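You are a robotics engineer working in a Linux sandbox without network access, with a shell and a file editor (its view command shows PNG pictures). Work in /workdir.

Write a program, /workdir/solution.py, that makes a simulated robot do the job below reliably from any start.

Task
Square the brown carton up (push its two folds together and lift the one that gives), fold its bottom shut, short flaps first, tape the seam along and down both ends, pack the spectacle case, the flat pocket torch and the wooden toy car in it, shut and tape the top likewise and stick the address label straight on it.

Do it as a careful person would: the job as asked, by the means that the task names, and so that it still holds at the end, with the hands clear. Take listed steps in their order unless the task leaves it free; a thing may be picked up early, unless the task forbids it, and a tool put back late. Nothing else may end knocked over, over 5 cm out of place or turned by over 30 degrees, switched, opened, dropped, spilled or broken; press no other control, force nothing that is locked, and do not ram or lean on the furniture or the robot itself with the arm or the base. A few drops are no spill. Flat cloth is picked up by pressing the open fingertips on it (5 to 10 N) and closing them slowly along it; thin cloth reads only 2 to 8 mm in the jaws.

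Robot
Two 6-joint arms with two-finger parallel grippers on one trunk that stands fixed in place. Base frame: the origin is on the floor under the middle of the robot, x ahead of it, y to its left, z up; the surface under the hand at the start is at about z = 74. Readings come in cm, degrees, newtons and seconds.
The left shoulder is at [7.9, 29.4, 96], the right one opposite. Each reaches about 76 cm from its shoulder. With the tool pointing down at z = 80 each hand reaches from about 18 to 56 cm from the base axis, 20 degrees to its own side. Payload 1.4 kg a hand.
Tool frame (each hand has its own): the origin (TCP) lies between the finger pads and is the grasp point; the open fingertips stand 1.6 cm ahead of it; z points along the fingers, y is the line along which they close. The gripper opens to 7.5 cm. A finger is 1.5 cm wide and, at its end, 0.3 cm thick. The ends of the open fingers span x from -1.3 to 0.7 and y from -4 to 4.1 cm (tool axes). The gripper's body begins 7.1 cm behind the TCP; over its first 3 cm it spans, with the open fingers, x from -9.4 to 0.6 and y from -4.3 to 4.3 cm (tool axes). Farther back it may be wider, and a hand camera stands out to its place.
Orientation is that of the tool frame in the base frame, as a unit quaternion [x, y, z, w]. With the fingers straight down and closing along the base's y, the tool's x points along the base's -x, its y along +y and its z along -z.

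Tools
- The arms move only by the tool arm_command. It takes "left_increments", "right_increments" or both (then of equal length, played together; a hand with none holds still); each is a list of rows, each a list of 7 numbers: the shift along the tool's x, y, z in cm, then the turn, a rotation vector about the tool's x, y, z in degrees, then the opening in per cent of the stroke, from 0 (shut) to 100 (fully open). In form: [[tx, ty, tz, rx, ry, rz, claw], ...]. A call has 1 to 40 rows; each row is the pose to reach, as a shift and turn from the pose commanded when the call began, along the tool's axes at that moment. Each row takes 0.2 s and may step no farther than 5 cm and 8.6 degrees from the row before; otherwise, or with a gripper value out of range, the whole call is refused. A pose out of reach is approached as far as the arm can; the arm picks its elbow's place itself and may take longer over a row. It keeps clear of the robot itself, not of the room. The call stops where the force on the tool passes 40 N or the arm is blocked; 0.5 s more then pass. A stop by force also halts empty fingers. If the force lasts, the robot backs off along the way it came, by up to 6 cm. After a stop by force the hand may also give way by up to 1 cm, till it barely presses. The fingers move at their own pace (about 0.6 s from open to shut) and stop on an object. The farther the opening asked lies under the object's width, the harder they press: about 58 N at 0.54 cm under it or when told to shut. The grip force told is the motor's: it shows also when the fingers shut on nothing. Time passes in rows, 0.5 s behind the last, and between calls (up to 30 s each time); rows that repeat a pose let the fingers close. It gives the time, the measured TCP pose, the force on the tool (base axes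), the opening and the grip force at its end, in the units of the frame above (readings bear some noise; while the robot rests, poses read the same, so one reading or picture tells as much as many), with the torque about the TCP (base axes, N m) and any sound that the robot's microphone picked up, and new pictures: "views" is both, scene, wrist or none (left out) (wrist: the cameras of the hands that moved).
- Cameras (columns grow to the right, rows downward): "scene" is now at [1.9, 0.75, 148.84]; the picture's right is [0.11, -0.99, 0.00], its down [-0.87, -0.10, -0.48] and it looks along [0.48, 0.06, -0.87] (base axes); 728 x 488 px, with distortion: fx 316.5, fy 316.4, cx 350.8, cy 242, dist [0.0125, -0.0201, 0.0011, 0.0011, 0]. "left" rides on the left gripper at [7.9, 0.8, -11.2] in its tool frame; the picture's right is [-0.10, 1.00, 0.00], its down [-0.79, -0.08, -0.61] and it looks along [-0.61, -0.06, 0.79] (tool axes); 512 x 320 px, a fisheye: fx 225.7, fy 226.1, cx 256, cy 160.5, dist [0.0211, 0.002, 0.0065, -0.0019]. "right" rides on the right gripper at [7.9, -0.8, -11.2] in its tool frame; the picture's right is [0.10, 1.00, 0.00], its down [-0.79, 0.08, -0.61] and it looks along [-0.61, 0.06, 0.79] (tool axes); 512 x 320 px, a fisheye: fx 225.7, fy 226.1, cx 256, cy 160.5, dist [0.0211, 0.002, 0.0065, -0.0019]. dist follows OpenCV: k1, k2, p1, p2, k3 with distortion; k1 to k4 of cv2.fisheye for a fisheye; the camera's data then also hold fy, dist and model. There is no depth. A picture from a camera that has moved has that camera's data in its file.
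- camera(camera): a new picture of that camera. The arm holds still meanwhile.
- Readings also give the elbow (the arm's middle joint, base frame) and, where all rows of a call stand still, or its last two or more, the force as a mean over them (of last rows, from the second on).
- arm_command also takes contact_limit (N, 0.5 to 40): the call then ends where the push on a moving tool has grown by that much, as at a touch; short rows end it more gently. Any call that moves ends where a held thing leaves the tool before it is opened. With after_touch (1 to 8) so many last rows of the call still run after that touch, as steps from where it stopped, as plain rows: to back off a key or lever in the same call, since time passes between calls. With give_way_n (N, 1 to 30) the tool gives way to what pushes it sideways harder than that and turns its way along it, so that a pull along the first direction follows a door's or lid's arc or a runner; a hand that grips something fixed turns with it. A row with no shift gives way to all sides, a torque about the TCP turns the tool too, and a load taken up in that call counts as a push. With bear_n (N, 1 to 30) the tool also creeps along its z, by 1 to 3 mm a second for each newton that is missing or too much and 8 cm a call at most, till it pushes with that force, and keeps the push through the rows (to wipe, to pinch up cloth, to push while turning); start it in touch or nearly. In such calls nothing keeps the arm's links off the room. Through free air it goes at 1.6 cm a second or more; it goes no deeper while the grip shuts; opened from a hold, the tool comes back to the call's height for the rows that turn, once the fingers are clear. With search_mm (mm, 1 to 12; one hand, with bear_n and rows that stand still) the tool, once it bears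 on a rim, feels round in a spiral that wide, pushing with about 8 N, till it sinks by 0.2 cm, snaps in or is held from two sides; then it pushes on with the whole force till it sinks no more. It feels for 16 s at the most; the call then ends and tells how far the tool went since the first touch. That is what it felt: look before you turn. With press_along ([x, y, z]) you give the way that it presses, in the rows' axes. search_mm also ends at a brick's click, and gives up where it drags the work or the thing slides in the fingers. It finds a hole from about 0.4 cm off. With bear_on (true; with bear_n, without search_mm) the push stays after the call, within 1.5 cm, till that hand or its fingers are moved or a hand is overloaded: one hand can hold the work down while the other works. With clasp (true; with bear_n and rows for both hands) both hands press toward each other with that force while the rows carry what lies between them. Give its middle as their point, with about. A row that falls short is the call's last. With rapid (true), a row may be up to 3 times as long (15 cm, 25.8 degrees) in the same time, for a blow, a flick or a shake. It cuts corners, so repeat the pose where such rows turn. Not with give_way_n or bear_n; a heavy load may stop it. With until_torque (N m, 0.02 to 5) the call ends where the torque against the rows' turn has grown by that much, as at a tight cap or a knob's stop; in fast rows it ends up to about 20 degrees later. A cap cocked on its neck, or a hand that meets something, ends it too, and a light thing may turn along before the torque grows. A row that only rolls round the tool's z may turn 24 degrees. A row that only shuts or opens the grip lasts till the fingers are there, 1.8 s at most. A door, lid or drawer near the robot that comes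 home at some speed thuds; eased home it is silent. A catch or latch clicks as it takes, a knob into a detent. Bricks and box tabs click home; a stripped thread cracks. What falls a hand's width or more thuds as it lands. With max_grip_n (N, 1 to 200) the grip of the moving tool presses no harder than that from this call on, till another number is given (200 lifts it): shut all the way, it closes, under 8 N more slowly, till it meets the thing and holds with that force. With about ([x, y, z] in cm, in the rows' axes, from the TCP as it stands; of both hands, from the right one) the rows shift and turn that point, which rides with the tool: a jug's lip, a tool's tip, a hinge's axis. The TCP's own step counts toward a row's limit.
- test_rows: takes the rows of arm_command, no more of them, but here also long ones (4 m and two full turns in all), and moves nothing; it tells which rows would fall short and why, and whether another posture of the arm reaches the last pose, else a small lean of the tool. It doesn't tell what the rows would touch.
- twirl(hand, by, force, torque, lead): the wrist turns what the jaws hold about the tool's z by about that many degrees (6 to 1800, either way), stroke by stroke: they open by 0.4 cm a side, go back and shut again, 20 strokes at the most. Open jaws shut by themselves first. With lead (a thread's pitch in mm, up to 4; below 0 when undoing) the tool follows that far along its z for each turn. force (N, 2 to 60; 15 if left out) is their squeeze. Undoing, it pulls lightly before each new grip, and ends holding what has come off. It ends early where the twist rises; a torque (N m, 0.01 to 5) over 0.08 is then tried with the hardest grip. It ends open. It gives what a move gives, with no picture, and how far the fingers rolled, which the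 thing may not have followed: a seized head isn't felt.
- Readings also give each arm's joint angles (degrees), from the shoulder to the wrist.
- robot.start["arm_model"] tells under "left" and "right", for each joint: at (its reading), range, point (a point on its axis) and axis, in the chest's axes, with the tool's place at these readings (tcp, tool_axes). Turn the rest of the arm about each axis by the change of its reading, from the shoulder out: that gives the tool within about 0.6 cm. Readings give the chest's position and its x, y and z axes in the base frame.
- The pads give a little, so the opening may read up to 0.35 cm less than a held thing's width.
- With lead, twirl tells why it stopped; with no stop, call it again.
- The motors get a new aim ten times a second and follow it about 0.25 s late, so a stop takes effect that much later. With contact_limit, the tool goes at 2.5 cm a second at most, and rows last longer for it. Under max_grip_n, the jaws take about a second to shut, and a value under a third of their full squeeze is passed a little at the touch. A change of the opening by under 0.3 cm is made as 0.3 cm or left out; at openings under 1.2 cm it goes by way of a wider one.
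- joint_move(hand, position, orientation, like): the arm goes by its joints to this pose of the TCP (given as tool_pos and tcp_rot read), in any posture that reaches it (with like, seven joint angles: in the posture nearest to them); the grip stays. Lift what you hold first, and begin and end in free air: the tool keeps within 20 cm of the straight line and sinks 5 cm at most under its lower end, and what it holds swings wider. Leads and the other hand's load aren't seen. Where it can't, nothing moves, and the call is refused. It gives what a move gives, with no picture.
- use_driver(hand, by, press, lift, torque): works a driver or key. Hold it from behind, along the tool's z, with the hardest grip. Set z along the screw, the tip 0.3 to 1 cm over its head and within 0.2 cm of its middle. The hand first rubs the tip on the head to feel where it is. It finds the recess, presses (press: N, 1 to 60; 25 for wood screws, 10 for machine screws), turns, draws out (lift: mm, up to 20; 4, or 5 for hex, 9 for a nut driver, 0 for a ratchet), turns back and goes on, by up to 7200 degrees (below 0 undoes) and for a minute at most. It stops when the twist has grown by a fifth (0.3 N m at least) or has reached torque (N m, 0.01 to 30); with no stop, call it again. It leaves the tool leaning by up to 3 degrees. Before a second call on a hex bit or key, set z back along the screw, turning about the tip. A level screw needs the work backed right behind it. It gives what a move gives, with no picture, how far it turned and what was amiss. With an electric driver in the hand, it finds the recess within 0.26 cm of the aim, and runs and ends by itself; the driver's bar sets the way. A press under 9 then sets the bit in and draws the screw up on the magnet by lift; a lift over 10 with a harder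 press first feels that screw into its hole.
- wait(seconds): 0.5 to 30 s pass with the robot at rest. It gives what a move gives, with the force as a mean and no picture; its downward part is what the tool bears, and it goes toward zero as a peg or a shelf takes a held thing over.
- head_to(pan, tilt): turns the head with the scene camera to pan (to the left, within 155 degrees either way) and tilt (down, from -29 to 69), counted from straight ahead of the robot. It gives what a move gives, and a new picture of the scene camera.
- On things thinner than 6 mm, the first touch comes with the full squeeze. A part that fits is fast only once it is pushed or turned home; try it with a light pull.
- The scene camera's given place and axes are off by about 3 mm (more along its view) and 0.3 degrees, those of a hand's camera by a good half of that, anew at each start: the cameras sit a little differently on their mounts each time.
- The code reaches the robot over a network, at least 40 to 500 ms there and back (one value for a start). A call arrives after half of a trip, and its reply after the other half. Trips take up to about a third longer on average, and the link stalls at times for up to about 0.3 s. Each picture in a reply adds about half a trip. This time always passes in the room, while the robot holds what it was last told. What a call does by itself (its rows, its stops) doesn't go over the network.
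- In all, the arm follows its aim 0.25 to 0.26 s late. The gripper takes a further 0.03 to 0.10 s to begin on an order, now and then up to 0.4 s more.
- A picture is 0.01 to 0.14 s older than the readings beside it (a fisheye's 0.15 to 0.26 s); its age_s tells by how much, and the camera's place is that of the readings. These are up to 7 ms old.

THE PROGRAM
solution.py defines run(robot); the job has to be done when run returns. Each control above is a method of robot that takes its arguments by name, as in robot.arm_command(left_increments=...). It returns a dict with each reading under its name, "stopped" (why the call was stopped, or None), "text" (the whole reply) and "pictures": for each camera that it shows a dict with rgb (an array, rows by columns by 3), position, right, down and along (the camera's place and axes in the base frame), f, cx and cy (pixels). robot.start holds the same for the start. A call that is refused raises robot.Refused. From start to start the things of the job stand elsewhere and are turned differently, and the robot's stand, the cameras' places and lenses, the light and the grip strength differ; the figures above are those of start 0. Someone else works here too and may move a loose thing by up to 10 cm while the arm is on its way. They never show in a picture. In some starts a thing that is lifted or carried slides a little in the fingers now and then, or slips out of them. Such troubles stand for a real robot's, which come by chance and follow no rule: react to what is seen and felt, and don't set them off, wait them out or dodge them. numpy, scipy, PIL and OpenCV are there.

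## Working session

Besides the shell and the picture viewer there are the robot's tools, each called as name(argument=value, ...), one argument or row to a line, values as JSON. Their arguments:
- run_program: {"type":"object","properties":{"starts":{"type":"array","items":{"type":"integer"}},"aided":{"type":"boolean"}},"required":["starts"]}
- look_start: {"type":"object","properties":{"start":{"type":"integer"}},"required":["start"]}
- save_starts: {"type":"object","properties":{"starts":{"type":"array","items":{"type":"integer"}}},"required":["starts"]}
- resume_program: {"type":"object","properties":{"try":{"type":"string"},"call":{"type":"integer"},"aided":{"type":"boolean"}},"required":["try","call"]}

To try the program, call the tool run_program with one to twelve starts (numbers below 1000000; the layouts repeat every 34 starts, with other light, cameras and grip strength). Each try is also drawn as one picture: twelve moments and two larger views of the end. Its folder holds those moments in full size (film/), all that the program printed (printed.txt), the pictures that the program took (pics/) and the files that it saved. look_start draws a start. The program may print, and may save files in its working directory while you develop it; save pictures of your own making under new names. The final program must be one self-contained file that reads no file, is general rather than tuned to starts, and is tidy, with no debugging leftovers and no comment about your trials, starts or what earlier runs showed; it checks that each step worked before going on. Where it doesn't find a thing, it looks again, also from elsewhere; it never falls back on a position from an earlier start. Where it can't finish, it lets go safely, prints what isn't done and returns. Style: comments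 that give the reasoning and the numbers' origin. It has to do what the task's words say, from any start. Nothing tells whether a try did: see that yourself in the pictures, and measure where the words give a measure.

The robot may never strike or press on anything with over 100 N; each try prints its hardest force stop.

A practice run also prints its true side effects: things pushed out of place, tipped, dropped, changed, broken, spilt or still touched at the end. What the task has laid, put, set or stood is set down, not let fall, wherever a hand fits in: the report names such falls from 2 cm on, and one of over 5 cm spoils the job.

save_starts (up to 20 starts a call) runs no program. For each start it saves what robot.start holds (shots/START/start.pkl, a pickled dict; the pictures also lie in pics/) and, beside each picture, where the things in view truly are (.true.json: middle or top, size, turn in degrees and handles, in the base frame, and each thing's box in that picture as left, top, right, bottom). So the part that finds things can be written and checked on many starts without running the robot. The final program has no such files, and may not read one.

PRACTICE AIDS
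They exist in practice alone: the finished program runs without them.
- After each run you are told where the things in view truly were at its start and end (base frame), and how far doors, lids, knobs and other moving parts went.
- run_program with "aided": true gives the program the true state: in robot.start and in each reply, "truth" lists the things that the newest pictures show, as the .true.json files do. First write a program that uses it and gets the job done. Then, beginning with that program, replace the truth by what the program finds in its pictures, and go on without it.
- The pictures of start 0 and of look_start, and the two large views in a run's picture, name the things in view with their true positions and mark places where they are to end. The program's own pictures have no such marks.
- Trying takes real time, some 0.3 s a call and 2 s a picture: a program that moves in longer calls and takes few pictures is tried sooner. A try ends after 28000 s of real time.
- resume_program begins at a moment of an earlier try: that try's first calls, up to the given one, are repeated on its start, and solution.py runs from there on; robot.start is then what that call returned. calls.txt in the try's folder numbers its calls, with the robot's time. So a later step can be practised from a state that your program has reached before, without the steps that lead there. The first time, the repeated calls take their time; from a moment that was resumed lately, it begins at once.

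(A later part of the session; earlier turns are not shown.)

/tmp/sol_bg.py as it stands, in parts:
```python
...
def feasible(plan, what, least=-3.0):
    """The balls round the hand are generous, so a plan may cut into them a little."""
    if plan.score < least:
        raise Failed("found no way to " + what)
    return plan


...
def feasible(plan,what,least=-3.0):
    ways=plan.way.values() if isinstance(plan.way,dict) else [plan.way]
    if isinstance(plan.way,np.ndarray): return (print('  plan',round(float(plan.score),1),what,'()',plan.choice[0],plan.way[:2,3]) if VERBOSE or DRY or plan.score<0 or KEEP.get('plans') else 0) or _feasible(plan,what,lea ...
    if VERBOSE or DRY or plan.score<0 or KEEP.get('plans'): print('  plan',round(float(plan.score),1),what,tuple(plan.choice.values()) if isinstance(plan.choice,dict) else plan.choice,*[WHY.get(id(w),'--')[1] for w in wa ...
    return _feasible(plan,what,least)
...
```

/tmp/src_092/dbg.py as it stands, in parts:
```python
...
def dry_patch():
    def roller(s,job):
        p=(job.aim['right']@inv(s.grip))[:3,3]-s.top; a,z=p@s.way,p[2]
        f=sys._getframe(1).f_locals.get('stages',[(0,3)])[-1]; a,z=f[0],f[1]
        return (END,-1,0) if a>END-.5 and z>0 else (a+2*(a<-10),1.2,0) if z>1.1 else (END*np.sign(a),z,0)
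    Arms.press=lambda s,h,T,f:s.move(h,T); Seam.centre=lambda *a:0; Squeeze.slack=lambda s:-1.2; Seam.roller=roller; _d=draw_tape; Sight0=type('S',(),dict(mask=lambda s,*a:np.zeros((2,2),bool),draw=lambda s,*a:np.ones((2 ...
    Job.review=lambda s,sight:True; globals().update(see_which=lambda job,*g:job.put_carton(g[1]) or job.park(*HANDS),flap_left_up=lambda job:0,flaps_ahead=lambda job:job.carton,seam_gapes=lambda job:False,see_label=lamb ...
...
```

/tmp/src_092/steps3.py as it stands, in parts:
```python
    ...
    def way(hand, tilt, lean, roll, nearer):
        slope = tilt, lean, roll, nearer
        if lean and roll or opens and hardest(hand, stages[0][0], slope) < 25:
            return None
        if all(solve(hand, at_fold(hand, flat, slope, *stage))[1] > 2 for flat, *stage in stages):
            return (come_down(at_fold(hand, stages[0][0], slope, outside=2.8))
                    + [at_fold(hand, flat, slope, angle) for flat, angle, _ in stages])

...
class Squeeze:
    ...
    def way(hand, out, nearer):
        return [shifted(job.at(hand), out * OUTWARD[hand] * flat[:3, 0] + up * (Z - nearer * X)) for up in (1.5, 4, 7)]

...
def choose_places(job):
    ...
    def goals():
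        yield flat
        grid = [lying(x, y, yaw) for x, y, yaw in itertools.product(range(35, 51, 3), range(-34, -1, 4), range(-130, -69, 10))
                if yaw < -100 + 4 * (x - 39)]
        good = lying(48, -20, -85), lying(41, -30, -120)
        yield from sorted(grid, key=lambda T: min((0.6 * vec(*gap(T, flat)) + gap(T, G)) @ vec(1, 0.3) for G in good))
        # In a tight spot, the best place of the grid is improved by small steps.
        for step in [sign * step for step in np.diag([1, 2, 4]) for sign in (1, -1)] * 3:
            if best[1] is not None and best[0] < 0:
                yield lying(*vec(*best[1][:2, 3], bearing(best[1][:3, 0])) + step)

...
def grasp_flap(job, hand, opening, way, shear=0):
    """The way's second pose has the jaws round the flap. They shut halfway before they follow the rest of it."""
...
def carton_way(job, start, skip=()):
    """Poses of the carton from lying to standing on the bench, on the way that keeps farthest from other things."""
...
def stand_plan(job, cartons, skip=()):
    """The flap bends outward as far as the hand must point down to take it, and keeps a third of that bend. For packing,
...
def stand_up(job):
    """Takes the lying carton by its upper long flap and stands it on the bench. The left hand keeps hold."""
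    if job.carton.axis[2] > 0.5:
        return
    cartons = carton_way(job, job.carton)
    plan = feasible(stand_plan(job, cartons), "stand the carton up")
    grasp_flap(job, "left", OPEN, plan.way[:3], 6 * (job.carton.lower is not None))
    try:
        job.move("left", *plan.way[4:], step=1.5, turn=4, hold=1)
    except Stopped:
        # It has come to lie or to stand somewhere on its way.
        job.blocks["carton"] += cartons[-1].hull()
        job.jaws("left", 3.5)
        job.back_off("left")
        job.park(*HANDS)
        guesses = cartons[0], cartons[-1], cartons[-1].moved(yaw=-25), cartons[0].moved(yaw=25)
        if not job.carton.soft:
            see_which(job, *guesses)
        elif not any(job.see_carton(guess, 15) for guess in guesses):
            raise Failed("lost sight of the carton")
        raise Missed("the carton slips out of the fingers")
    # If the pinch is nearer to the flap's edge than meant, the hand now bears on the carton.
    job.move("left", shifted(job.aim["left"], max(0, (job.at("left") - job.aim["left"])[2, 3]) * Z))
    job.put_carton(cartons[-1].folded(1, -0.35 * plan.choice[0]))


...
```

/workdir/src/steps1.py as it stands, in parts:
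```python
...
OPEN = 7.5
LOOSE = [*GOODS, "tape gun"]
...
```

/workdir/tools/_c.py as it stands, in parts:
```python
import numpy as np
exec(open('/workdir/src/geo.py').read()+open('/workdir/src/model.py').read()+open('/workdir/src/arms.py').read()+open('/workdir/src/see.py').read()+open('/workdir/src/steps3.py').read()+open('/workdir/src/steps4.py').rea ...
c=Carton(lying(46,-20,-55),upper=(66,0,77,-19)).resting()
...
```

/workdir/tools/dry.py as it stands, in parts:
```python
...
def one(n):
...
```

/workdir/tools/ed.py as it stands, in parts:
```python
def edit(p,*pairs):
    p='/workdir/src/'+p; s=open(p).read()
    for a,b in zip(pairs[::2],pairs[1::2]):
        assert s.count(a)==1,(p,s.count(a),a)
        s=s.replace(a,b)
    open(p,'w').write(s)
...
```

```bash
cd /workdir && cat > /tmp/p1.py <<'E'
exec(open('/workdir/tools/ed.py').read())
edit('steps3.py','''    cartons = carton_way(job, job.carton)
    plan = feasible(stand_plan(job, cartons), "stand the carton up")
    grasp_flap(job, "left", OPEN, plan.way[:3], 6''','''    # The way that keeps farthest from the loose things may be out of reach. Room has been made for the other one.
    ways = [carton_way(job, job.carton, skip) for skip in ((), LOOSE)]
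    cartons, plan = max(((way, stand_plan(job, way)) for way in ways), key=lambda entry: min(-1, entry[1].score))
    grasp_flap(job, "left", OPEN, feasible(plan, "stand the carton up").way[:3], 6''','range(35, 51, 3), range(-34, -1, 4)','range(35, 51, 3), range(-42, -1, 4)')
E
python3 /tmp/p1.py && ./build e40 >/dev/null && LIM=0 timeout 570 ./py tools/dry.py -h 6 12 9 22 25 31 33 5 2>&1 | cut -c1-900
```

```text
6: cpu 63 44 -24 -59 moves 2 open 36 -26 -94 -> 50 -42 -100 | 12: cpu 23 40 -28 -68 moves 3 open 37 -21 -73 -> 38 -4 -119 | 9: cpu 61 41 -26 -65 moves 1 | 22: cpu 61 43 -24 -61 moves 3 open 35 -35 -85 -> 41 -2 -119 | 25: cpu 86 42 -25 -63 moves 2 | 31: cpu 52 44 -24 -59 moves 1 open 39 -21 -83 -> 38 -34 -130 | 33: cpu 50 43 -24 -61 moves 2 open 34 -28 -84 -> 41 -26 -119 | 5: cpu 24 46 -23 -57 moves 5 open 52 -24 -85 -> 50 -22 -100
reach the carton's folds l label@7 r own@3 => 6:-0.3 
stand the carton up l own@0 => 6:-22.7 12:-19.5 22:-24.2 31:-16.5 33:-24.6 
FAILED Failed('found no way to stand the carton up') form_carton:3284', 'stand_up:2052'] => 6 12 22 31 33 
slide the carton l own@0 r tape gun@1 => 9:-0.1 9:-0.1 9:-0.1 9:-0.1 9:-0.1 9:-0.1 9:-0.1 9:-0.1 (+7)
FAILED Failed('the carton did not open') form_carton:3282', 'square_up:1922'] => 9 25 
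slide the carton l label@5 r reach@0 => 25:-1.5 25:-1.5 25:-1.5 25:-1.5 25:-1.5 25:-1.5 25:-1.5 25:-1.5 (+7)
reach the carton's folds l own@1 r own@5 => 31:-0.5 
reach the carton's folds l own@1 r q3@0 => 33:-0.4 
margin left off_flap => 5:-2.0 
move the flat pocket torch None -  => 5:-99.0 
FAILED Failed('found no way to move the flat pocket torch') 1439', 'take_good:1388', 'take:1300', 'plan:1435'] => 5 
```

```bash
cd /workdir && sed -n 78,153p src/steps3.py
```

```text
        job.travel(hand, shifted(plan.way[hand][0], Z))
    sight = job.look()
    if not job.review(sight) or not job.find("carton", sight) or differ(job.places["carton"], flat, 1.2, 4):
        raise Missed("something has moved")
    job.put("carton", flat)
    # The finger ends can be 2 cm higher or lower than they read.
    job.glide(**{h: [job.ahead(h, shifted(plan.way[h][1], 1.8 * Z))] for h in HANDS}, step=1)
    felt = {h: tip[2] - TABLE for h, tip in job.feel(HANDS, -Z, farthest=5.2).items()}
    if max(felt.values()) > 2.6:
        job.missed += [plan.way[h][1] for h in HANDS if felt[h] > 2.6]
        raise Missed("a hand does not get down to the table")
    return felt


class Squeeze:
    """Both hands on the folds of the flat carton.

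    Pushed at its outer corners the carton is at dead centre, and only a push at the creases between the two layers opens
    it. These lie 0.35 and 0.9 cm over the table. So the hands' height is put right again and again as the wrists bend.
    """

    def __init__(self, job, plan, heights):
        self.job, self.slopes, self.flat, self.angle = job, plan.choice, job.places["carton"], 2
        felt = feel_table(job, plan)
        # A leaning hand that drags on the table digs in, so the hands keep above it till they have met the folds.
        job.glide(**{h: [shifted(job.aim[h], Z)] for h in HANDS})
        self.height = {h: felt[h] + max(above, 0.35) for h, above in zip(HANDS, heights)}
        self.outside, self.lift = dict.fromkeys(HANDS, 2.2), dict.fromkeys(HANDS, 0.3)
        self.level(0)
        # The joints' friction alone may hold the hands a centimetre back.
        touching = np.clip(self.slack() - 0.8, -2.0, -1.1)
        # The command for a push lies higher than the fold, so the hands must touch before they push. Each may be
        # nearly 3 cm farther out than it reads.
        for outside in np.arange(1.9, -4, -0.45):
            self.outside = dict.fromkeys(HANDS, outside)
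            self.level(0, 0.8)
            if self.slack() < touching:
                self.outside = {h: outside + self.behind(h) for h in HANDS}
                self.height = {h: felt[h] + above for h, above in zip(HANDS, heights)}
                return
        raise Stopped("the fingers do not meet the folds")

    def unloaded(self, hand):
        return apply(at_fold(hand, self.flat, self.slopes[hand], self.angle, 0, self.outside[hand], self.height[hand]), TIP)

    def behind(self, hand):
        return OUTWARD[hand] * self.flat[:3, 0] @ (self.job.tip(hand) - self.unloaded(hand))

    def slack(self):
        """How much nearer to each other the finger ends are than they should be."""
        return -sum(map(self.behind, HANDS))

    def follow(self, stages, **options):
        # Each newton bends the hand down by 0.013 cm more than it reads.
        self.job.glide(**{h: [at_fold(h, self.flat, self.slopes[h], angle, force, self.outside[h],
                                      self.height[h] + self.lift[h] + 0.013 * force) for angle, force in stages]
                          for h in HANDS}, **options)
        self.angle = stages[-1][0]

    def level(self, force, share=1.0):
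        self.follow([(self.angle, force)], step=0.7)
        for h in HANDS:
            self.lift[h] += np.clip(share * (self.unloaded(h)[2] + 0.013 * force - self.job.tip(h)[2]), -0.4, 0.4)

    def hold(self, force):
        self.level(force)
        if self.slack() > 1 + force / 12:
            raise Stopped("a finger has slid over its fold")

    def carry(self, goal, force, up):
        """Takes the carton to another place, so far above the table."""
        self.height = {h: z + up for h, z in self.height.items()}
        for self.flat in [self.flat] * (up > 0) + slide_way(self.flat, goal):
            self.job.put("carton", self.flat)
            self.hold(force)
        self.height = {h: z - up for h, z in self.height.items()}
```

```bash
cd /workdir && python3 - <<'E'
p='/workdir/src/dbg.py'; s=open(p).read()
s=s.replace("Squeeze.slack=lambda s:-1.2;","Squeeze.slack=lambda s:0 if s.outside['left']==2.2 else -1.2;")
open(p,'w').write(s)
E
./build e40 >/dev/null && LIM=0 timeout 570 ./py tools/dry.py -h 6 12 9 22 25 31 33 2>&1 | cut -c1-700
```

```text
6: cpu 83 44 -24 -59 moves 5 open 36 -26 -94 -> 50 -42 -100 | 12: cpu 52 40 -28 -68 moves 8 open 37 -21 -73 -> 38 -4 -119 | 9: cpu 132 41 -26 -65 moves 6 slid 47 -14 -100 open 47 -14 -100 | 22: cpu 103 43 -24 -61 moves 9 open 35 -35 -85 -> 41 -2 -119 | 25: cpu 144 42 -25 -63 moves 7 slid 44 -22 -100 open 44 -22 -100 -> 38 -34 -130 | 31: cpu 72 44 -24 -59 moves 3 open 39 -21 -83 -> 38 -34 -130 | 33: cpu 77 43 -24 -61 moves 4 open 34 -28 -84 -> 41 -26 -119
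reach the carton's folds l label@7 r own@3 => 6:-0.3 
stand the carton up l own@0 => 6:-0.1 12:-1.4 
margin left off_flap => 12:-3.6 
take a long flap by its end l own@1 => 12:-0.1 9:-0.1 25:-0.1 
slide the carton l own@0 r tape gun@1 => 9:-0.1 
reach the carton's folds l table@7 r tape gun@1 => 9:-0.1 
stand the carton up l work12/ball23@1 => 9:-0.6 
hold the short flaps r q5@2 => 9:-0.1 9:-0.1 
slide the carton l label@5 r reach@0 => 25:-1.5 
reach the carton's folds l own@1 r own@5 => 31:-0.5 
reach the carton's folds l own@1 r q3@0 => 33:-0.4 
```

run_program(
  starts=[238,239,240,241,244,246,247,248,249,251,252,258],
  aided=true,
)

```text
start 238: the program ran to its end; ended at 1746 s after 816 calls; force stops 0; side effects: none; picture: runs/094_start238/film.png
truly, at the start (base frame, cm): brown carton middle [37.0, -12.0, 74.2], turned -90.0 degrees; spectacle case middle [32.8, 26.2, 75.7], turned -44.0 degrees; brown carton inside top [32.5, -12.0, 82.3], turned -90.0 degrees; flat pocket torch middle [51.1, 25.9, 75.5], turned 157.0 degrees; wooden toy car middle [27.4, 6.9, 75.9], turned -165.0 degrees; address label middle [56.5, 13.0, 81.5], turned -90.0 degrees; brown carton left bottom flap middle [28.3, -9.0, 74.8], turned to 0.0 degrees (shut 90.0, open 0.0); brown carton left wall middle [37.0, -9.0, 74.8], turned to 2.0 degrees (shut 90.0, open 0.0); brown carton front bottom flap middle [27.9, -12.0, 74.2], turned to 0.0 degrees (shut 90.0, open 0.0); brown carton left top flap middle [45.7, -9.0, 74.8], turned to 0.0 degrees (shut 90.0, open 0.0); brown carton front top flap middle [46.1, -12.0, 74.2], turned to 0.0 degrees (shut 90.0, open 0.0); brown carton back bottom flap middle [27.9, -28.0, 75.1], turned to 0.0 degrees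 (shut 90.0, open 0.0); brown carton back wall middle [37.0, -28.0, 75.1], turned to 178.0 degrees (shut 90.0, open 0.0); brown carton back top flap middle [46.1, -28.0, 75.1], turned to 0.0 degrees (shut 90.0, open 0.0); label feeder middle [59.1, 13.0, 77.7], turned -90.0 degrees
truly, at the end (base frame, cm): brown carton middle [50.3, -13.0, 79.2], turned -47.0 degrees; blue tape gun middle [40.7, -56.8, 76.9], turned 10.0 degrees
truly, parts that move: brown carton left bottom flap turns from 90 (shut) to 0 (open) degrees: 0 at the start, -3.1 to 101.8 on the way, 89.7 at the end; brown carton left wall turns from 90 (shut) to 0 (open) degrees: 2 at the start, 2 to 130 on the way, 89.7 at the end; brown carton front bottom flap turns from 90 (shut) to 0 (open) degrees: 0 at the start, -37.4 to 90.3 on the way, 89.5 at the end; brown carton left top flap turns from 90 (shut) to 0 (open) degrees: 0 at the start, 0 to 97.8 on the way, 90 at the end; brown carton front top flap turns from 90 (shut) to 0 (open) degrees: 0 at the start, -31.7 to 90.3 on the way, 90.1 at the end; brown carton back bottom flap turns from 90 (shut) to 0 (open) degrees: 0 at the start, -7.3 to 90.3 on the way, 90 at the end; brown carton back wall turns from 90 (shut) to 0 (open) degrees: 178 at the start, 50 to 178 on the way, 90.3 at the end; brown carton back top flap turns from 90 (shut) to 0 (open) degrees: 0 at the start, -36.2 to 90.3 on the way, 90.3 at the end

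start 239: the program ran to its end; ended at 1762 s after 723 calls; force stops 0; side effects: none; picture: runs/094_start239/film.png
truly, at the start (base frame, cm): brown carton middle [49.8, -10.0, 74.2], turned -83.0 degrees; spectacle case middle [57.0, 23.7, 75.7], turned -165.0 degrees; brown carton inside top [45.4, -10.5, 82.3], turned -83.0 degrees; flat pocket torch middle [46.6, 11.4, 75.5], turned -27.0 degrees; wooden toy car middle [31.8, 3.1, 75.9], turned -92.0 degrees; address label middle [66.5, 7.7, 81.5], turned -64.0 degrees; brown carton left bottom flap middle [40.8, -8.0, 74.8], turned to 0.0 degrees (shut 90.0, open 0.0); brown carton front bottom flap middle [40.7, -11.1, 74.2], turned to 0.0 degrees (shut 90.0, open 0.0); brown carton left wall middle [49.4, -7.0, 74.8], turned to 2.0 degrees (shut 90.0, open 0.0); brown carton back bottom flap middle [42.6, -26.9, 75.1], turned to 0.0 degrees (shut 90.0, open 0.0); brown carton back wall middle [51.7, -25.9, 75.1], turned to 178.0 degrees (shut 90.0, open 0.0); brown carton left top flap middle [58.1, -6.0, 74.8], turned to 0.0 degrees (shut 90.0, open 0.0); brown carton front top flap middle [58.9, -8.9, 74.2], turned to 0.0 degrees (shut 90.0, open 0.0)
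truly, at the end (base frame, cm): brown carton middle [49.3, -13.9, 79.2], turned -51.0 degrees; address label middle [45.7, -16.3, 84.5], turned -141.0 degrees
truly, parts that move: brown carton left bottom flap turns from 90 (shut) to 0 (open) degrees: 0 at the start, -1.7 to 95.3 on the way, 89.7 at the end; brown carton front bottom flap turns from 90 (shut) to 0 (open) degrees: 0 at the start, -36.1 to 90.3 on the way, 89.9 at the end; brown carton left wall turns from 90 (shut) to 0 (open) degrees: 2 at the start, 2 to 130.1 on the way, 89.9 at the end; brown carton back bottom flap turns from 90 (shut) to 0 (open) degrees: 0 at the start, -12.2 to 90.3 on the way, 89.9 at the end; brown carton back wall turns from 90 (shut) to 0 (open) degrees: 178 at the start, 49.9 to 178 on the way, 90.1 at the end; brown carton left top flap turns from 90 (shut) to 0 (open) degrees: 0 at the start, -1.5 to 90 on the way, 90 at the end; brown carton front top flap turns from 90 (shut) to 0 (open) degrees: 0 at the start, -35.8 to 90.3 on the way, 90.1 at the end; brown carton back top flap turns from 90 (shut) to 0 (open) degrees: 0 at the start, -37.1 to 90.3 on the way, 90.2 at the end

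start 240: the program ran to its end; ended at 1975 s after 915 calls; force stops 0; side effects: none; picture: runs/094_start240/film.png
truly, at the start (base frame, cm): brown carton middle [54.0, -17.8, 74.2], turned -90.0 degrees; spectacle case middle [51.0, 19.5, 75.7], turned 174.0 degrees; brown carton inside top [49.5, -17.8, 82.3], turned -90.0 degrees; flat pocket torch middle [39.0, 1.5, 75.5], turned 166.0 degrees; wooden toy car middle [28.2, 8.7, 75.9], turned -93.0 degrees; address label middle [52.3, 5.1, 81.5], turned -94.0 degrees; brown carton left bottom flap middle [45.3, -14.7, 74.8], turned to 0.0 degrees (shut 90.0, open 0.0); brown carton front bottom flap middle [44.9, -17.8, 74.2], turned to 0.0 degrees (shut 90.0, open 0.0); brown carton left wall middle [54.0, -14.8, 74.8], turned to 2.0 degrees (shut 90.0, open 0.0); brown carton back bottom flap middle [44.8, -33.7, 75.1], turned to 0.0 degrees (shut 90.0, open 0.0); label feeder middle [54.9, 5.0, 77.7], turned -94.0 degrees; brown carton back wall middle [53.9, -33.8, 75.1], turned to 178.0 degrees (shut 90.0, open 0.0); brown carton left top flap middle [62.8, -14.8, 74.8], turned to 0.0 degrees (shut 90.0, open 0.0); brown carton front top flap middle [63.1, -17.8, 74.2], turned to 0.0 degrees (shut 90.0, open 0.0)
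truly, at the end (base frame, cm): brown carton middle [49.2, -14.4, 79.2], turned -43.0 degrees; address label middle [45.2, -17.2, 84.5], turned -132.0 degrees; blue tape gun middle [42.2, -52.7, 76.9], turned 12.0 degrees
truly, parts that move: brown carton left bottom flap turns from 90 (shut) to 0 (open) degrees: 0 at the start, -2.8 to 93.5 on the way, 89.7 at the end; brown carton front bottom flap turns from 90 (shut) to 0 (open) degrees: 0 at the start, -38.9 to 90.3 on the way, 89.8 at the end; brown carton left wall turns from 90 (shut) to 0 (open) degrees: 2 at the start, 2 to 130.1 on the way, 89.8 at the end; brown carton back bottom flap turns from 90 (shut) to 0 (open) degrees: 0 at the start, -5 to 90.3 on the way, 89.8 at the end; brown carton back wall turns from 90 (shut) to 0 (open) degrees: 178 at the start, 49.9 to 178 on the way, 90.2 at the end; brown carton left top flap turns from 90 (shut) to 0 (open) degrees: 0 at the start, 0 to 90 on the way, 89.9 at the end; brown carton front top flap turns from 90 (shut) to 0 (open) degrees: 0 at the start, -34.5 to 90 on the way, 89.8 at the end; brown carton back top flap turns from 90 (shut) to 0 (open) degrees: 0 at the start, -37.6 to 90.3 on the way, 90.2 at the end

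start 241: the program ran to its end; ended at 1683 s after 711 calls; force stops 0; side effects: none; picture: runs/094_start241/film.png
truly, at the start (base frame, cm): brown carton middle [47.0, -17.0, 74.2], turned -90.0 degrees; spectacle case middle [41.6, 19.4, 75.7], turned -20.0 degrees; brown carton inside top [42.5, -17.0, 82.3], turned -90.0 degrees; flat pocket torch middle [54.1, 8.8, 75.5], turned -91.0 degrees; wooden toy car middle [31.1, 7.2, 75.9], turned 86.0 degrees; address label middle [66.5, 8.0, 81.5], turned -90.0 degrees; brown carton left bottom flap middle [38.3, -14.0, 74.8], turned to 0.0 degrees (shut 90.0, open 0.0); brown carton front bottom flap middle [37.9, -17.0, 74.2], turned to 0.0 degrees (shut 90.0, open 0.0); brown carton left wall middle [47.0, -14.0, 74.8], turned to 2.0 degrees (shut 90.0, open 0.0); brown carton back bottom flap middle [37.9, -33.0, 75.1], turned to 0.0 degrees (shut 90.0, open 0.0); brown carton back wall middle [47.0, -33.0, 75.1], turned to 178.0 degrees (shut 90.0, open 0.0); brown carton left top flap middle [55.7, -14.0, 74.8], turned to 0.0 degrees (shut 90.0, open 0.0); brown carton front top flap middle [56.1, -17.0, 74.2], turned to 0.0 degrees (shut 90.0, open 0.0); brown carton back top flap middle [56.1, -33.0, 75.1], turned to 0.0 degrees (shut 90.0, open 0.0)
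truly, at the end (base frame, cm): brown carton middle [49.7, -13.4, 79.2], turned -50.0 degrees; address label middle [44.7, -16.4, 84.5], turned -139.0 degrees
truly, parts that move: brown carton left bottom flap turns from 90 (shut) to 0 (open) degrees: 0 at the start, 0 to 92.9 on the way, 89.7 at the end; brown carton front bottom flap turns from 90 (shut) to 0 (open) degrees: 0 at the start, -37.9 to 90.3 on the way, 89.9 at the end; brown carton left wall turns from 90 (shut) to 0 (open) degrees: 2 at the start, 2 to 131.5 on the way, 89.7 at the end; brown carton back bottom flap turns from 90 (shut) to 0 (open) degrees: 0 at the start, -12.6 to 90.3 on the way, 89.9 at the end; brown carton back wall turns from 90 (shut) to 0 (open) degrees: 178 at the start, 48.5 to 178 on the way, 90.3 at the end; brown carton left top flap turns from 90 (shut) to 0 (open) degrees: 0 at the start, -1 to 90 on the way, 89.9 at the end; brown carton front top flap turns from 90 (shut) to 0 (open) degrees: 0 at the start, -32.2 to 90.3 on the way, 90.1 at the end; brown carton back top flap turns from 90 (shut) to 0 (open) degrees: 0 at the start, -37.2 to 90.3 on the way, 90.2 at the end

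start 244: the program ran to its end; ended at 1716 s after 730 calls; force stops 0; side effects: none; picture: runs/094_start244/film.png
truly, at the start (base frame, cm): brown carton middle [36.3, -18.0, 74.2], turned -95.0 degrees; spectacle case middle [40.3, 21.2, 75.7], turned 163.0 degrees; brown carton inside top [31.8, -17.6, 82.3], turned -95.0 degrees; flat pocket torch middle [40.4, 8.8, 75.5], turned -33.0 degrees; wooden toy car middle [28.7, 5.3, 75.9], turned 79.0 degrees; address label middle [58.6, -5.7, 81.5], turned -94.0 degrees; brown carton back wall middle [34.9, -34.0, 75.1], turned to 178.0 degrees (shut 90.0, open 0.0); brown carton left wall middle [36.5, -15.0, 74.8], turned to 2.0 degrees (shut 90.0, open 0.0); brown carton back bottom flap middle [25.8, -33.2, 75.1], turned to 0.0 degrees (shut 90.0, open 0.0); brown carton front bottom flap middle [27.2, -17.3, 74.2], turned to 0.0 degrees (shut 90.0, open 0.0); brown carton left bottom flap middle [27.8, -14.3, 74.8], turned to 0.0 degrees (shut 90.0, open 0.0); brown carton back top flap middle [44.0, -34.7, 75.1], turned to 0.0 degrees (shut 90.0, open 0.0); brown carton front top flap middle [45.4, -18.8, 74.2], turned to 0.0 degrees (shut 90.0, open 0.0); brown carton left top flap middle [45.2, -15.8, 74.8], turned to 0.0 degrees (shut 90.0, open 0.0); label feeder middle [61.2, -5.9, 77.7], turned -94.0 degrees
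truly, at the end (base frame, cm): brown carton middle [51.3, -19.9, 79.2], turned -54.0 degrees; address label middle [47.1, -22.2, 84.5], turned -145.0 degrees
truly, parts that move: brown carton back wall turns from 90 (shut) to 0 (open) degrees: 178 at the start, 45 to 178 on the way, 89.8 at the end; brown carton left wall turns from 90 (shut) to 0 (open) degrees: 2 at the start, 2 to 135 on the way, 90.2 at the end; brown carton back bottom flap turns from 90 (shut) to 0 (open) degrees: 0 at the start, -13.6 to 90.3 on the way, 90 at the end; brown carton front bottom flap turns from 90 (shut) to 0 (open) degrees: 0 at the start, -39.5 to 90.3 on the way, 90 at the end; brown carton left bottom flap turns from 90 (shut) to 0 (open) degrees: 0 at the start, -0.8 to 90.1 on the way, 89.7 at the end; brown carton back top flap turns from 90 (shut) to 0 (open) degrees: 0 at the start, -39.7 to 90.3 on the way, 90.2 at the end; brown carton front top flap turns from 90 (shut) to 0 (open) degrees: 0 at the start, -36.4 to 90 on the way, 89.8 at the end; brown carton left top flap turns from 90 (shut) to 0 (open) degrees: 0 at the start, -0.7 to 90 on the way, 89.9 at the end

start 246: the program ran to its end; ended at 2050 s after 967 calls; force stops 0; side effects: none; picture: runs/094_start246/film.png
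truly, at the start (base frame, cm): spectacle case middle [45.7, 24.6, 75.7], turned 23.0 degrees; brown carton inside top [47.5, -17.0, 82.3], turned -90.0 degrees; flat pocket torch middle [55.4, -1.6, 75.5], turned -163.0 degrees; wooden toy car middle [50.3, 13.2, 75.9], turned -11.0 degrees; address label middle [71.5, 8.0, 81.5], turned -90.0 degrees; brown carton front bottom flap middle [42.9, -17.0, 74.2], turned to 0.0 degrees (shut 90.0, open 0.0); brown carton left bottom flap middle [43.3, -14.0, 74.8], turned to 0.0 degrees (shut 90.0, open 0.0); brown carton back bottom flap middle [42.9, -33.0, 75.1], turned to 0.0 degrees (shut 90.0, open 0.0); brown carton left wall middle [52.0, -14.0, 74.8], turned to 2.0 degrees (shut 90.0, open 0.0); brown carton back wall middle [52.0, -33.0, 75.1], turned to 178.0 degrees (shut 90.0, open 0.0); brown carton left top flap middle [60.7, -14.0, 74.8], turned to 0.0 degrees (shut 90.0, open 0.0); brown carton front top flap middle [61.1, -17.0, 74.2], turned to 0.0 degrees (shut 90.0, open 0.0); brown carton back top flap middle [61.1, -33.0, 75.1], turned to 0.0 degrees (shut 90.0, open 0.0)
truly, at the end (base frame, cm): brown carton middle [52.8, -13.6, 79.2], turned -48.0 degrees; brown carton inside top [46.7, -19.1, 74.8], turned -48.0 degrees; address label middle [49.8, -15.6, 84.6], turned -138.0 degrees
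truly, parts that move: brown carton front bottom flap turns from 90 (shut) to 0 (open) degrees: 0 at the start, -38.1 to 90.3 on the way, 90 at the end; brown carton left bottom flap turns from 90 (shut) to 0 (open) degrees: 0 at the start, -1.9 to 99 on the way, 89.7 at the end; brown carton back bottom flap turns from 90 (shut) to 0 (open) degrees: 0 at the start, -17.3 to 90.3 on the way, 90 at the end; brown carton left wall turns from 90 (shut) to 0 (open) degrees: 2 at the start, 2 to 135 on the way, 90 at the end; brown carton back wall turns from 90 (shut) to 0 (open) degrees: 178 at the start, 45 to 178 on the way, 90 at the end; brown carton left top flap turns from 90 (shut) to 0 (open) degrees: 0 at the start, -7.8 to 92.4 on the way, 90 at the end; brown carton front top flap turns from 90 (shut) to 0 (open) degrees: 0 at the start, -35.3 to 90.3 on the way, 90.1 at the end; brown carton back top flap turns from 90 (shut) to 0 (open) degrees: 0 at the start, -37.5 to 90.3 on the way, 90.3 at the end

start 247: the program ran to its end; ended at 2169 s after 1029 calls; force stops 0; side effects: none; picture: runs/094_start247/film.png
truly, at the start (base frame, cm): brown carton middle [34.7, -10.1, 74.2], turned -88.0 degrees; spectacle case middle [27.8, 28.4, 75.7], turned 161.0 degrees; brown carton inside top [30.3, -10.3, 82.3], turned -88.0 degrees; flat pocket torch middle [48.2, 21.3, 75.5], turned 55.0 degrees; wooden toy car middle [35.1, 13.2, 75.9], turned -26.0 degrees; address label middle [59.4, 11.4, 81.5], turned -82.0 degrees; brown carton left wall middle [34.6, -7.1, 74.8], turned to 2.0 degrees (shut 90.0, open 0.0); brown carton left bottom flap middle [25.9, -7.4, 74.8], turned to 0.0 degrees (shut 90.0, open 0.0); brown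 carton front bottom flap middle [25.6, -10.4, 74.2], turned to 0.0 degrees (shut 90.0, open 0.0); brown carton left top flap middle [43.4, -6.8, 74.8], turned to 0.0 degrees (shut 90.0, open 0.0); brown carton front top flap middle [43.9, -9.8, 74.2], turned to 0.0 degrees (shut 90.0, open 0.0); brown carton back wall middle [35.3, -26.1, 75.1], turned to 178.0 degrees (shut 90.0, open 0.0); brown carton back bottom flap middle [26.2, -26.4, 75.1], turned to 0.0 degrees (shut 90.0, open 0.0); brown carton back top flap middle [44.4, -25.8, 75.1], turned to 0.0 degrees (shut 90.0, open 0.0); label feeder middle [62.0, 11.8, 77.7], turned -82.0 degrees; carton leaflet middle [70.1, -21.1, 87.3], turned -97.0 degrees
truly, at the end (base frame, cm): wooden toy car middle [45.6, -25.5, 76.4], turned 116.0 degrees; address label middle [59.4, 11.4, 81.5], turned -82.0 degrees; brown carton back top flap middle [32.3, -30.5, 88.3], turned to -12.9 degrees (shut 90.0, open 0.0); brown carton back wall middle [33.2, -30.1, 79.2], turned to 90.2 degrees (shut 90.0, open 0.0)
truly, parts that move: brown carton left wall turns from 90 (shut) to 0 (open) degrees: 2 at the start, 2 to 134.7 on the way, 89.8 at the end; brown carton left bottom flap turns from 90 (shut) to 0 (open) degrees: 0 at the start, -5.2 to 90 on the way, 89.7 at the end; brown carton front bottom flap turns from 90 (shut) to 0 (open) degrees: 0 at the start, -36.2 to 90.3 on the way, 90 at the end; brown carton left top flap turns from 90 (shut) to 0 (open) degrees: 0 at the start, -2 to 84.7 on the way, 48.5 at the end; brown carton front top flap turns from 90 (shut) to 0 (open) degrees: 0 at the start, -40.3 to 10.5 on the way, -14.1 at the end; brown carton back wall turns from 90 (shut) to 0 (open)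 degrees: 178 at the start, 45.3 to 178 on the way, 90.2 at the end; brown carton back bottom flap turns from 90 (shut) to 0 (open) degrees: 0 at the start, -19.2 to 90.3 on the way, 90 at the end; brown carton back top flap turns from 90 (shut) to 0 (open) degrees: 0 at the start, -39.4 to 7.7 on the way, -12.9 at the end

start 248: the program ran to its end; ended at 1653 s after 761 calls; force stops 0; side effects: none; picture: runs/094_start248/film.png
truly, at the start (base frame, cm): brown carton middle [53.4, -19.8, 74.2], turned -112.0 degrees; spectacle case middle [47.1, 32.6, 75.7], turned -164.0 degrees; brown carton inside top [49.3, -18.1, 82.3], turned -112.0 degrees; flat pocket torch middle [56.1, 17.9, 75.5], turned -25.0 degrees; wooden toy car middle [51.4, 0.7, 75.9], turned 16.0 degrees; address label middle [68.8, 14.8, 81.5], turned -84.0 degrees; brown carton front bottom flap middle [44.9, -16.4, 74.2], turned to 0.0 degrees (shut 90.0, open 0.0); brown carton back bottom flap middle [38.9, -31.2, 75.1], turned to 0.0 degrees (shut 90.0, open 0.0); brown carton left bottom flap middle [46.4, -13.7, 74.8], turned to 0.0 degrees (shut 90.0, open 0.0); brown carton right bottom flap middle [38.1, -34.1, 74.5], turned to -0.0 degrees (shut 90.0, open 0.0); brown carton back wall middle [47.4, -34.6, 75.1], turned to 178.0 degrees (shut 90.0, open 0.0); brown carton left wall middle [54.5, -17.0, 74.8], turned to 2.0 degrees (shut 90.0, open 0.0); brown carton left top flap middle [62.6, -20.3, 74.8], turned to 0.0 degrees (shut 90.0, open 0.0); brown carton back top flap middle [55.8, -38.1, 75.1], turned to 0.0 degrees (shut 90.0, open 0.0)
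truly, at the end (base frame, cm): brown carton middle [51.0, -14.0, 79.2], turned -50.0 degrees
truly, parts that move: brown carton front bottom flap turns from 90 (shut) to 0 (open) degrees: 0 at the start, -39.8 to 90.3 on the way, 90 at the end; brown carton back bottom flap turns from 90 (shut) to 0 (open) degrees: 0 at the start, -6.1 to 90.3 on the way, 90 at the end; brown carton left bottom flap turns from 90 (shut) to 0 (open) degrees: 0 at the start, -0.3 to 105.1 on the way, 89.7 at the end; brown carton right bottom flap turns from 90 (shut) to 0 (open) degrees: -0 at the start, -1.5 to 125.2 on the way, 89.7 at the end; brown carton back wall turns from 90 (shut) to 0 (open) degrees: 178 at the start, 50.4 to 178 on the way, 90.2 at the end; brown carton left wall turns from 90 (shut) to 0 (open) degrees: 2 at the start, 2 to 129.6 on the way, 89.8 at the end; brown carton left top flap turns from 90 (shut) to 0 (open) degrees: 0 at the start, 0 to 93.8 on the way, 90 at the end; brown carton back top flap turns from 90 (shut) to 0 (open) degrees: 0 at the start, -39.5 to 90.3 on the way, 90.3 at the end

start 249: the program ran to its end; ended at 1791 s after 782 calls; force stops 0; side effects: none; picture: runs/094_start249/film.png
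truly, at the start (base frame, cm): brown carton middle [52.8, -18.8, 74.2], turned -109.0 degrees; spectacle case middle [57.5, 23.6, 75.7], turned -140.0 degrees; brown carton inside top [48.6, -17.3, 82.3], turned -109.0 degrees; flat pocket torch middle [56.9, 3.1, 75.5], turned -132.0 degrees; wooden toy car middle [42.5, 4.0, 75.9], turned -7.0 degrees; address label middle [71.8, 14.6, 81.5], turned -69.0 degrees; brown carton left bottom flap middle [45.5, -13.1, 74.8], turned to 0.0 degrees (shut 90.0, open 0.0); brown carton front bottom flap middle [44.1, -15.8, 74.2], turned to 0.0 degrees (shut 90.0, open 0.0); brown carton back bottom flap middle [39.0, -30.9, 75.1], turned to 0.0 degrees (shut 90.0, open 0.0); brown carton right bottom flap middle [38.4, -33.9, 74.5], turned to -0.0 degrees (shut 90.0, open 0.0); brown carton left wall middle [53.8, -15.9, 74.8], turned to 2.0 degrees (shut 90.0, open 0.0); brown carton back wall middle [47.6, -33.9, 75.1], turned to 178.0 degrees (shut 90.0, open 0.0); brown carton left top flap middle [62.0, -18.8, 74.8], turned to 0.0 degrees (shut 90.0, open 0.0); brown carton front top flap middle [61.4, -21.7, 74.2], turned to 0.0 degrees (shut 90.0, open 0.0); brown carton back top flap middle [56.2, -36.9, 75.1], turned to 0.0 degrees (shut 90.0, open 0.0)
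truly, at the end (base frame, cm): brown carton middle [51.1, -13.9, 79.2], turned -51.0 degrees
truly, parts that move: brown carton left bottom flap turns from 90 (shut) to 0 (open) degrees: 0 at the start, 0 to 93.9 on the way, 89.7 at the end; brown carton front bottom flap turns from 90 (shut) to 0 (open) degrees: 0 at the start, -37.9 to 90.3 on the way, 89.9 at the end; brown carton back bottom flap turns from 90 (shut) to 0 (open) degrees: 0 at the start, -8.9 to 90.3 on the way, 90 at the end; brown carton right bottom flap turns from 90 (shut) to 0 (open) degrees: -0 at the start, -3 to 125.4 on the way, 89.7 at the end; brown carton left wall turns from 90 (shut) to 0 (open) degrees: 2 at the start, 2 to 132.7 on the way, 89.8 at the end; brown carton back wall turns from 90 (shut) to 0 (open) degrees: 178 at the start, 47.3 to 178 on the way, 90.2 at the end; brown carton left top flap turns from 90 (shut) to 0 (open) degrees: 0 at the start, 0 to 93.9 on the way, 89.9 at the end; brown carton front top flap turns from 90 (shut) to 0 (open) degrees: 0 at the start, -33.7 to 90.3 on the way, 90.1 at the end

start 251: the program ran to its end; ended at 1595 s after 697 calls; force stops 0; side effects: none; picture: runs/094_start251/film.png
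truly, at the start (base frame, cm): brown carton middle [51.9, -23.3, 74.2], turned -87.0 degrees; spectacle case middle [39.9, 17.3, 75.7], turned -148.0 degrees; brown carton inside top [47.5, -23.6, 82.3], turned -87.0 degrees; flat pocket torch middle [54.3, -2.6, 75.5], turned 120.0 degrees; wooden toy car middle [38.7, 2.8, 75.9], turned 25.0 degrees; address label middle [66.5, 3.0, 81.5], turned -90.0 degrees; brown carton left bottom flap middle [43.0, -20.8, 74.8], turned to 0.0 degrees (shut 90.0, open 0.0); brown carton front bottom flap middle [42.8, -23.9, 74.2], turned to 0.0 degrees (shut 90.0, open 0.0); brown carton back bottom flap middle [43.7, -39.8, 75.1], turned to 0.0 degrees (shut 90.0, open 0.0); brown carton left wall middle [51.7, -20.3, 74.8], turned to 2.0 degrees (shut 90.0, open 0.0); brown carton back wall middle [52.8, -39.3, 75.1], turned to 178.0 degrees (shut 90.0, open 0.0); brown carton left top flap middle [60.5, -19.8, 74.8], turned to 0.0 degrees (shut 90.0, open 0.0); brown carton front top flap middle [61.0, -22.8, 74.2], turned to 0.0 degrees (shut 90.0, open 0.0); brown carton back top flap middle [62.0, -38.8, 75.1], turned to 0.0 degrees (shut 90.0, open 0.0)
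truly, at the end (base frame, cm): brown carton middle [49.4, -13.6, 79.2], turned -50.0 degrees; address label middle [45.0, -16.3, 84.5], turned -140.0 degrees
truly, parts that move: brown carton left bottom flap turns from 90 (shut) to 0 (open) degrees: 0 at the start, -3.6 to 92.3 on the way, 89.7 at the end; brown carton front bottom flap turns from 90 (shut) to 0 (open) degrees: 0 at the start, -39 to 90.3 on the way, 89.9 at the end; brown carton back bottom flap turns from 90 (shut) to 0 (open) degrees: 0 at the start, -13.3 to 90.3 on the way, 89.9 at the end; brown carton left wall turns from 90 (shut) to 0 (open) degrees: 2 at the start, 2 to 131.8 on the way, 89.8 at the end; brown carton back wall turns from 90 (shut) to 0 (open) degrees: 178 at the start, 48.2 to 178 on the way, 90.2 at the end; brown carton left top flap turns from 90 (shut) to 0 (open) degrees: 0 at the start, -0.8 to 90 on the way, 90 at the end; brown carton front top flap turns from 90 (shut) to 0 (open) degrees: 0 at the start, -32.9 to 90.3 on the way, 90.1 at the end; brown carton back top flap turns from 90 (shut) to 0 (open) degrees: 0 at the start, -38.8 to 90.3 on the way, 90.3 at the end

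start 252: the program ran to its end; ended at 1997 s after 880 calls; force stops 0; side effects: none; picture: runs/094_start252/film.png
truly, at the start (base frame, cm): brown carton middle [50.5, -13.2, 74.2], turned -97.0 degrees; spectacle case middle [51.3, 35.7, 75.7], turned 123.0 degrees; brown carton inside top [46.1, -12.7, 82.3], turned -97.0 degrees; flat pocket torch middle [54.3, 10.9, 75.5], turned 149.0 degrees; wooden toy car middle [41.7, 20.2, 75.9], turned -150.0 degrees; address label middle [67.1, 25.5, 81.5], turned -74.0 degrees; brown carton left bottom flap middle [42.2, -9.2, 74.8], turned to 0.0 degrees (shut 90.0, open 0.0); brown carton front bottom flap middle [41.5, -12.1, 74.2], turned to 0.0 degrees (shut 90.0, open 0.0); brown carton back bottom flap middle [39.6, -28.0, 75.1], turned to 0.0 degrees (shut 90.0, open 0.0); brown carton left wall middle [50.9, -10.2, 74.8], turned to 2.0 degrees (shut 90.0, open 0.0); brown carton right bottom flap middle [39.6, -31.1, 74.5], turned to -0.0 degrees (shut 90.0, open 0.0); brown carton back wall middle [48.6, -29.1, 75.1], turned to 178.0 degrees (shut 90.0, open 0.0); brown carton left top flap middle [59.6, -11.3, 74.8], turned to 0.0 degrees (shut 90.0, open 0.0); brown carton front top flap middle [59.6, -14.3, 74.2], turned to 0.0 degrees (shut 90.0, open 0.0)
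truly, at the end (base frame, cm): brown carton middle [50.9, -13.5, 79.2], turned -51.0 degrees
truly, parts that move: brown carton left bottom flap turns from 90 (shut) to 0 (open) degrees: 0 at the start, -0.7 to 100.5 on the way, 89.7 at the end; brown carton front bottom flap turns from 90 (shut) to 0 (open) degrees: 0 at the start, -35.8 to 90.3 on the way, 89.9 at the end; brown carton back bottom flap turns from 90 (shut) to 0 (open) degrees: 0 at the start, -13.8 to 90.3 on the way, 90 at the end; brown carton left wall turns from 90 (shut) to 0 (open) degrees: 2 at the start, 2 to 134.4 on the way, 89.5 at the end; brown carton right bottom flap turns from 90 (shut) to 0 (open) degrees: -0 at the start, -0 to 114.7 on the way, 89.7 at the end; brown carton back wall turns from 90 (shut) to 0 (open) degrees: 178 at the start, 45.6 to 178 on the way, 90.5 at the end; brown carton left top flap turns from 90 (shut) to 0 (open) degrees: 0 at the start, -1.6 to 92.9 on the way, 89.7 at the end; brown carton front top flap turns from 90 (shut) to 0 (open) degrees: 0 at the start, -35.5 to 90.3 on the way, 90 at the end

start 258: the program ran to its end; ended at 1578 s after 722 calls; force stops 0; side effects: none; picture: runs/094_start258/film.png
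truly, at the start (base frame, cm): brown carton middle [47.2, -10.7, 74.2], turned -68.0 degrees; spectacle case middle [44.3, 32.7, 75.7], turned 171.0 degrees; brown carton inside top [43.0, -12.4, 82.3], turned -68.0 degrees; flat pocket torch middle [54.4, 11.1, 75.5], turned 143.0 degrees; wooden toy car middle [40.5, 12.3, 75.9], turned 93.0 degrees; address label middle [67.2, 21.6, 81.5], turned -82.0 degrees; brown carton left bottom flap middle [37.9, -11.2, 74.8], turned to 0.0 degrees (shut 90.0, open 0.0); brown carton front bottom flap middle [38.7, -14.2, 74.2], turned to 0.0 degrees (shut 90.0, open 0.0); brown carton left wall middle [46.0, -7.9, 74.8], turned to 2.0 degrees (shut 90.0, open 0.0); brown carton back bottom flap middle [44.8, -29.0, 75.1], turned to 0.0 degrees (shut 90.0, open 0.0); brown carton left top flap middle [54.1, -4.6, 74.8], turned to 0.0 degrees (shut 90.0, open 0.0); brown carton back wall middle [53.3, -25.5, 75.1], turned to 178.0 degrees (shut 90.0, open 0.0)
truly, at the end (base frame, cm): brown carton middle [50.0, -14.1, 79.2], turned -51.0 degrees
truly, parts that move: brown carton left bottom flap turns from 90 (shut) to 0 (open) degrees: 0 at the start, -0.6 to 96.6 on the way, 89.7 at the end; brown carton front bottom flap turns from 90 (shut) to 0 (open) degrees: 0 at the start, -37.2 to 90.3 on the way, 90 at the end; brown carton left wall turns from 90 (shut) to 0 (open) degrees: 2 at the start, 2 to 129.4 on the way, 89.9 at the end; brown carton back bottom flap turns from 90 (shut) to 0 (open) degrees: 0 at the start, -15.5 to 90.3 on the way, 90 at the end; brown carton left top flap turns from 90 (shut) to 0 (open) degrees: 0 at the start, -0.9 to 91.2 on the way, 90 at the end; brown carton back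 wall turns from 90 (shut) to 0 (open) degrees: 178 at the start, 50.6 to 178 on the way, 90.1 at the end; brown carton back top flap turns from 90 (shut) to 0 (open) degrees: 0 at the start, -37.4 to 90.3 on the way, 90.3 at the end; brown carton right bottom flap turns from 90 (shut) to 0 (open) degrees: -0 at the start, -1 to 128.9 on the way, 89.7 at the end
```

```bash
cd /workdir; rm -rf /tmp/src_094; cp -r src /tmp/src_094; tools/b2 094 | cut -c1-190
```

```text
-- 238 (L0)
   stopped in row 4  #150shut_end>shut_far_flap><genexpr>>lap_far_flap>hold_short_flaps>travel 
   The carton is packed, taped and labelled. 
-- 239 (L1)
   #340  plan -1.2 move the spectacle case () left [46.  0.] x2
   The carton is packed, taped and labelled. 
-- 240 (L2)
   #285 taping: a move was stopped in row 13 (right hand): the held  
   #342 taping: the carton has been pushed away 
   The carton is packed, taped and labelled. 
-- 241 (L3)
   #334  plan -1.5 move the flat pocket torch () left [40.  0.] x3
   The carton is packed, taped and labelled. 
-- 244 (L6)
   #701  plan -99.0 move the tape gun None - 
   found no way to move the tape gun #704return_gun>move_gun>take_gun>take>noted>plan 
   #707  plan -99.0 move the tape gun None - 
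   found no way to move the tape gun #710return_gun>move_gun>take_gun>take>noted>plan 
   #713  plan -99.0 move the tape gun None - 
   found no way to move the tape gun #716return_gun>move_gun>take_gun>take>noted>plan 
   #719  plan -99.0 move the tape gun None - 
   found no way to move the tape gun #722return_gun>move_gun>take_gun>take>noted>plan 
   #725  plan -99.0 move the tape gun None - 
   found no way to move the tape gun #728return_gun>move_gun>take_gun>take>noted>plan 
   Not done: lay the tape gun back 
-- 246 (L8)
   lost sight of the carton #75form_carton>set_square>take_long_flap>grasp_flap>arrive>still_there>see_again 
   #80  plan -2.8 take a long flap (8, 15, 1) r q3=91@4=-0.6 
   #876  plan -99.0 move the tape gun None - 
   found no way to move the tape gun #881return_gun>move_gun>take_gun>take>noted>plan 
   the right hand has met something on its way #904return_gun>move_gun>take_gun>take>travel 
   #907  plan -1.1 move the tape gun (2, 30, -21, 1, -28, -8) r reach@0=1.4 x2
   cannot get hold of the tape gun #930return_gun>move_gun>take_gun>take 
   #933  plan -1.6 move the tape gun (2, 40, -21, 1, -28, 0) r reach@0=0.4 x2
   cannot get hold of the tape gun #956return_gun>move_gun>take_gun>take 
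   the right hand has met something on its way #965return_gun>move_gun>take_gun>take>travel 
   Not done: lay the tape gun back 
-- 247 (L9)
   lost sight of the carton #146form_carton>set_square>take_long_flap>grasp_flap>arrive>still_there>see_again 
   #781  plan -3.4 take a long flap by its end (9.0, 90) l own@4=-0.8 
   found no way to take a long flap by its end #797shut_end>shut_far_flap>pinch_long_flap 
   #803  plan -1.4 take a long flap by its end (9.0, 90) l own@4=-0.3 x3
   cannot get hold of a flap #850shut_end>shut_far_flap>pinch_long_flap>grasp_flap x4
   Not done: fold the top shut; tape the top; stick the label o 
-- 248 (L10)
   #732  plan -99.0 move the tape gun None - 
   found no way to move the tape gun #735return_gun>move_gun>take_gun>take>noted>plan 
   #738  plan -99.0 move the tape gun None - 
   found no way to move the tape gun #741return_gun>move_gun>take_gun>take>noted>plan 
   #744  plan -99.0 move the tape gun None - 
   found no way to move the tape gun #747return_gun>move_gun>take_gun>take>noted>plan 
   #750  plan -99.0 move the tape gun None - 
   found no way to move the tape gun #753return_gun>move_gun>take_gun>take>noted>plan 
   #756  plan -99.0 move the tape gun None - 
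   found no way to move the tape gun #759return_gun>move_gun>take_gun>take>noted>plan 
   Not done: lay the tape gun back 
-- 249 (L11)
   The carton is packed, taped and labelled. 
-- 251 (L13)
   The carton is packed, taped and labelled. 
-- 252 (L14)
   cannot get hold of a flap #598shut_end>shut_near_flap>pinch_long_flap>grasp_flap x2
   there is nothing to press on #830stick_label>press 
   The carton is packed, taped and labelled. 
-- 258 (L20)
   The carton is packed, taped and labelled. 
```

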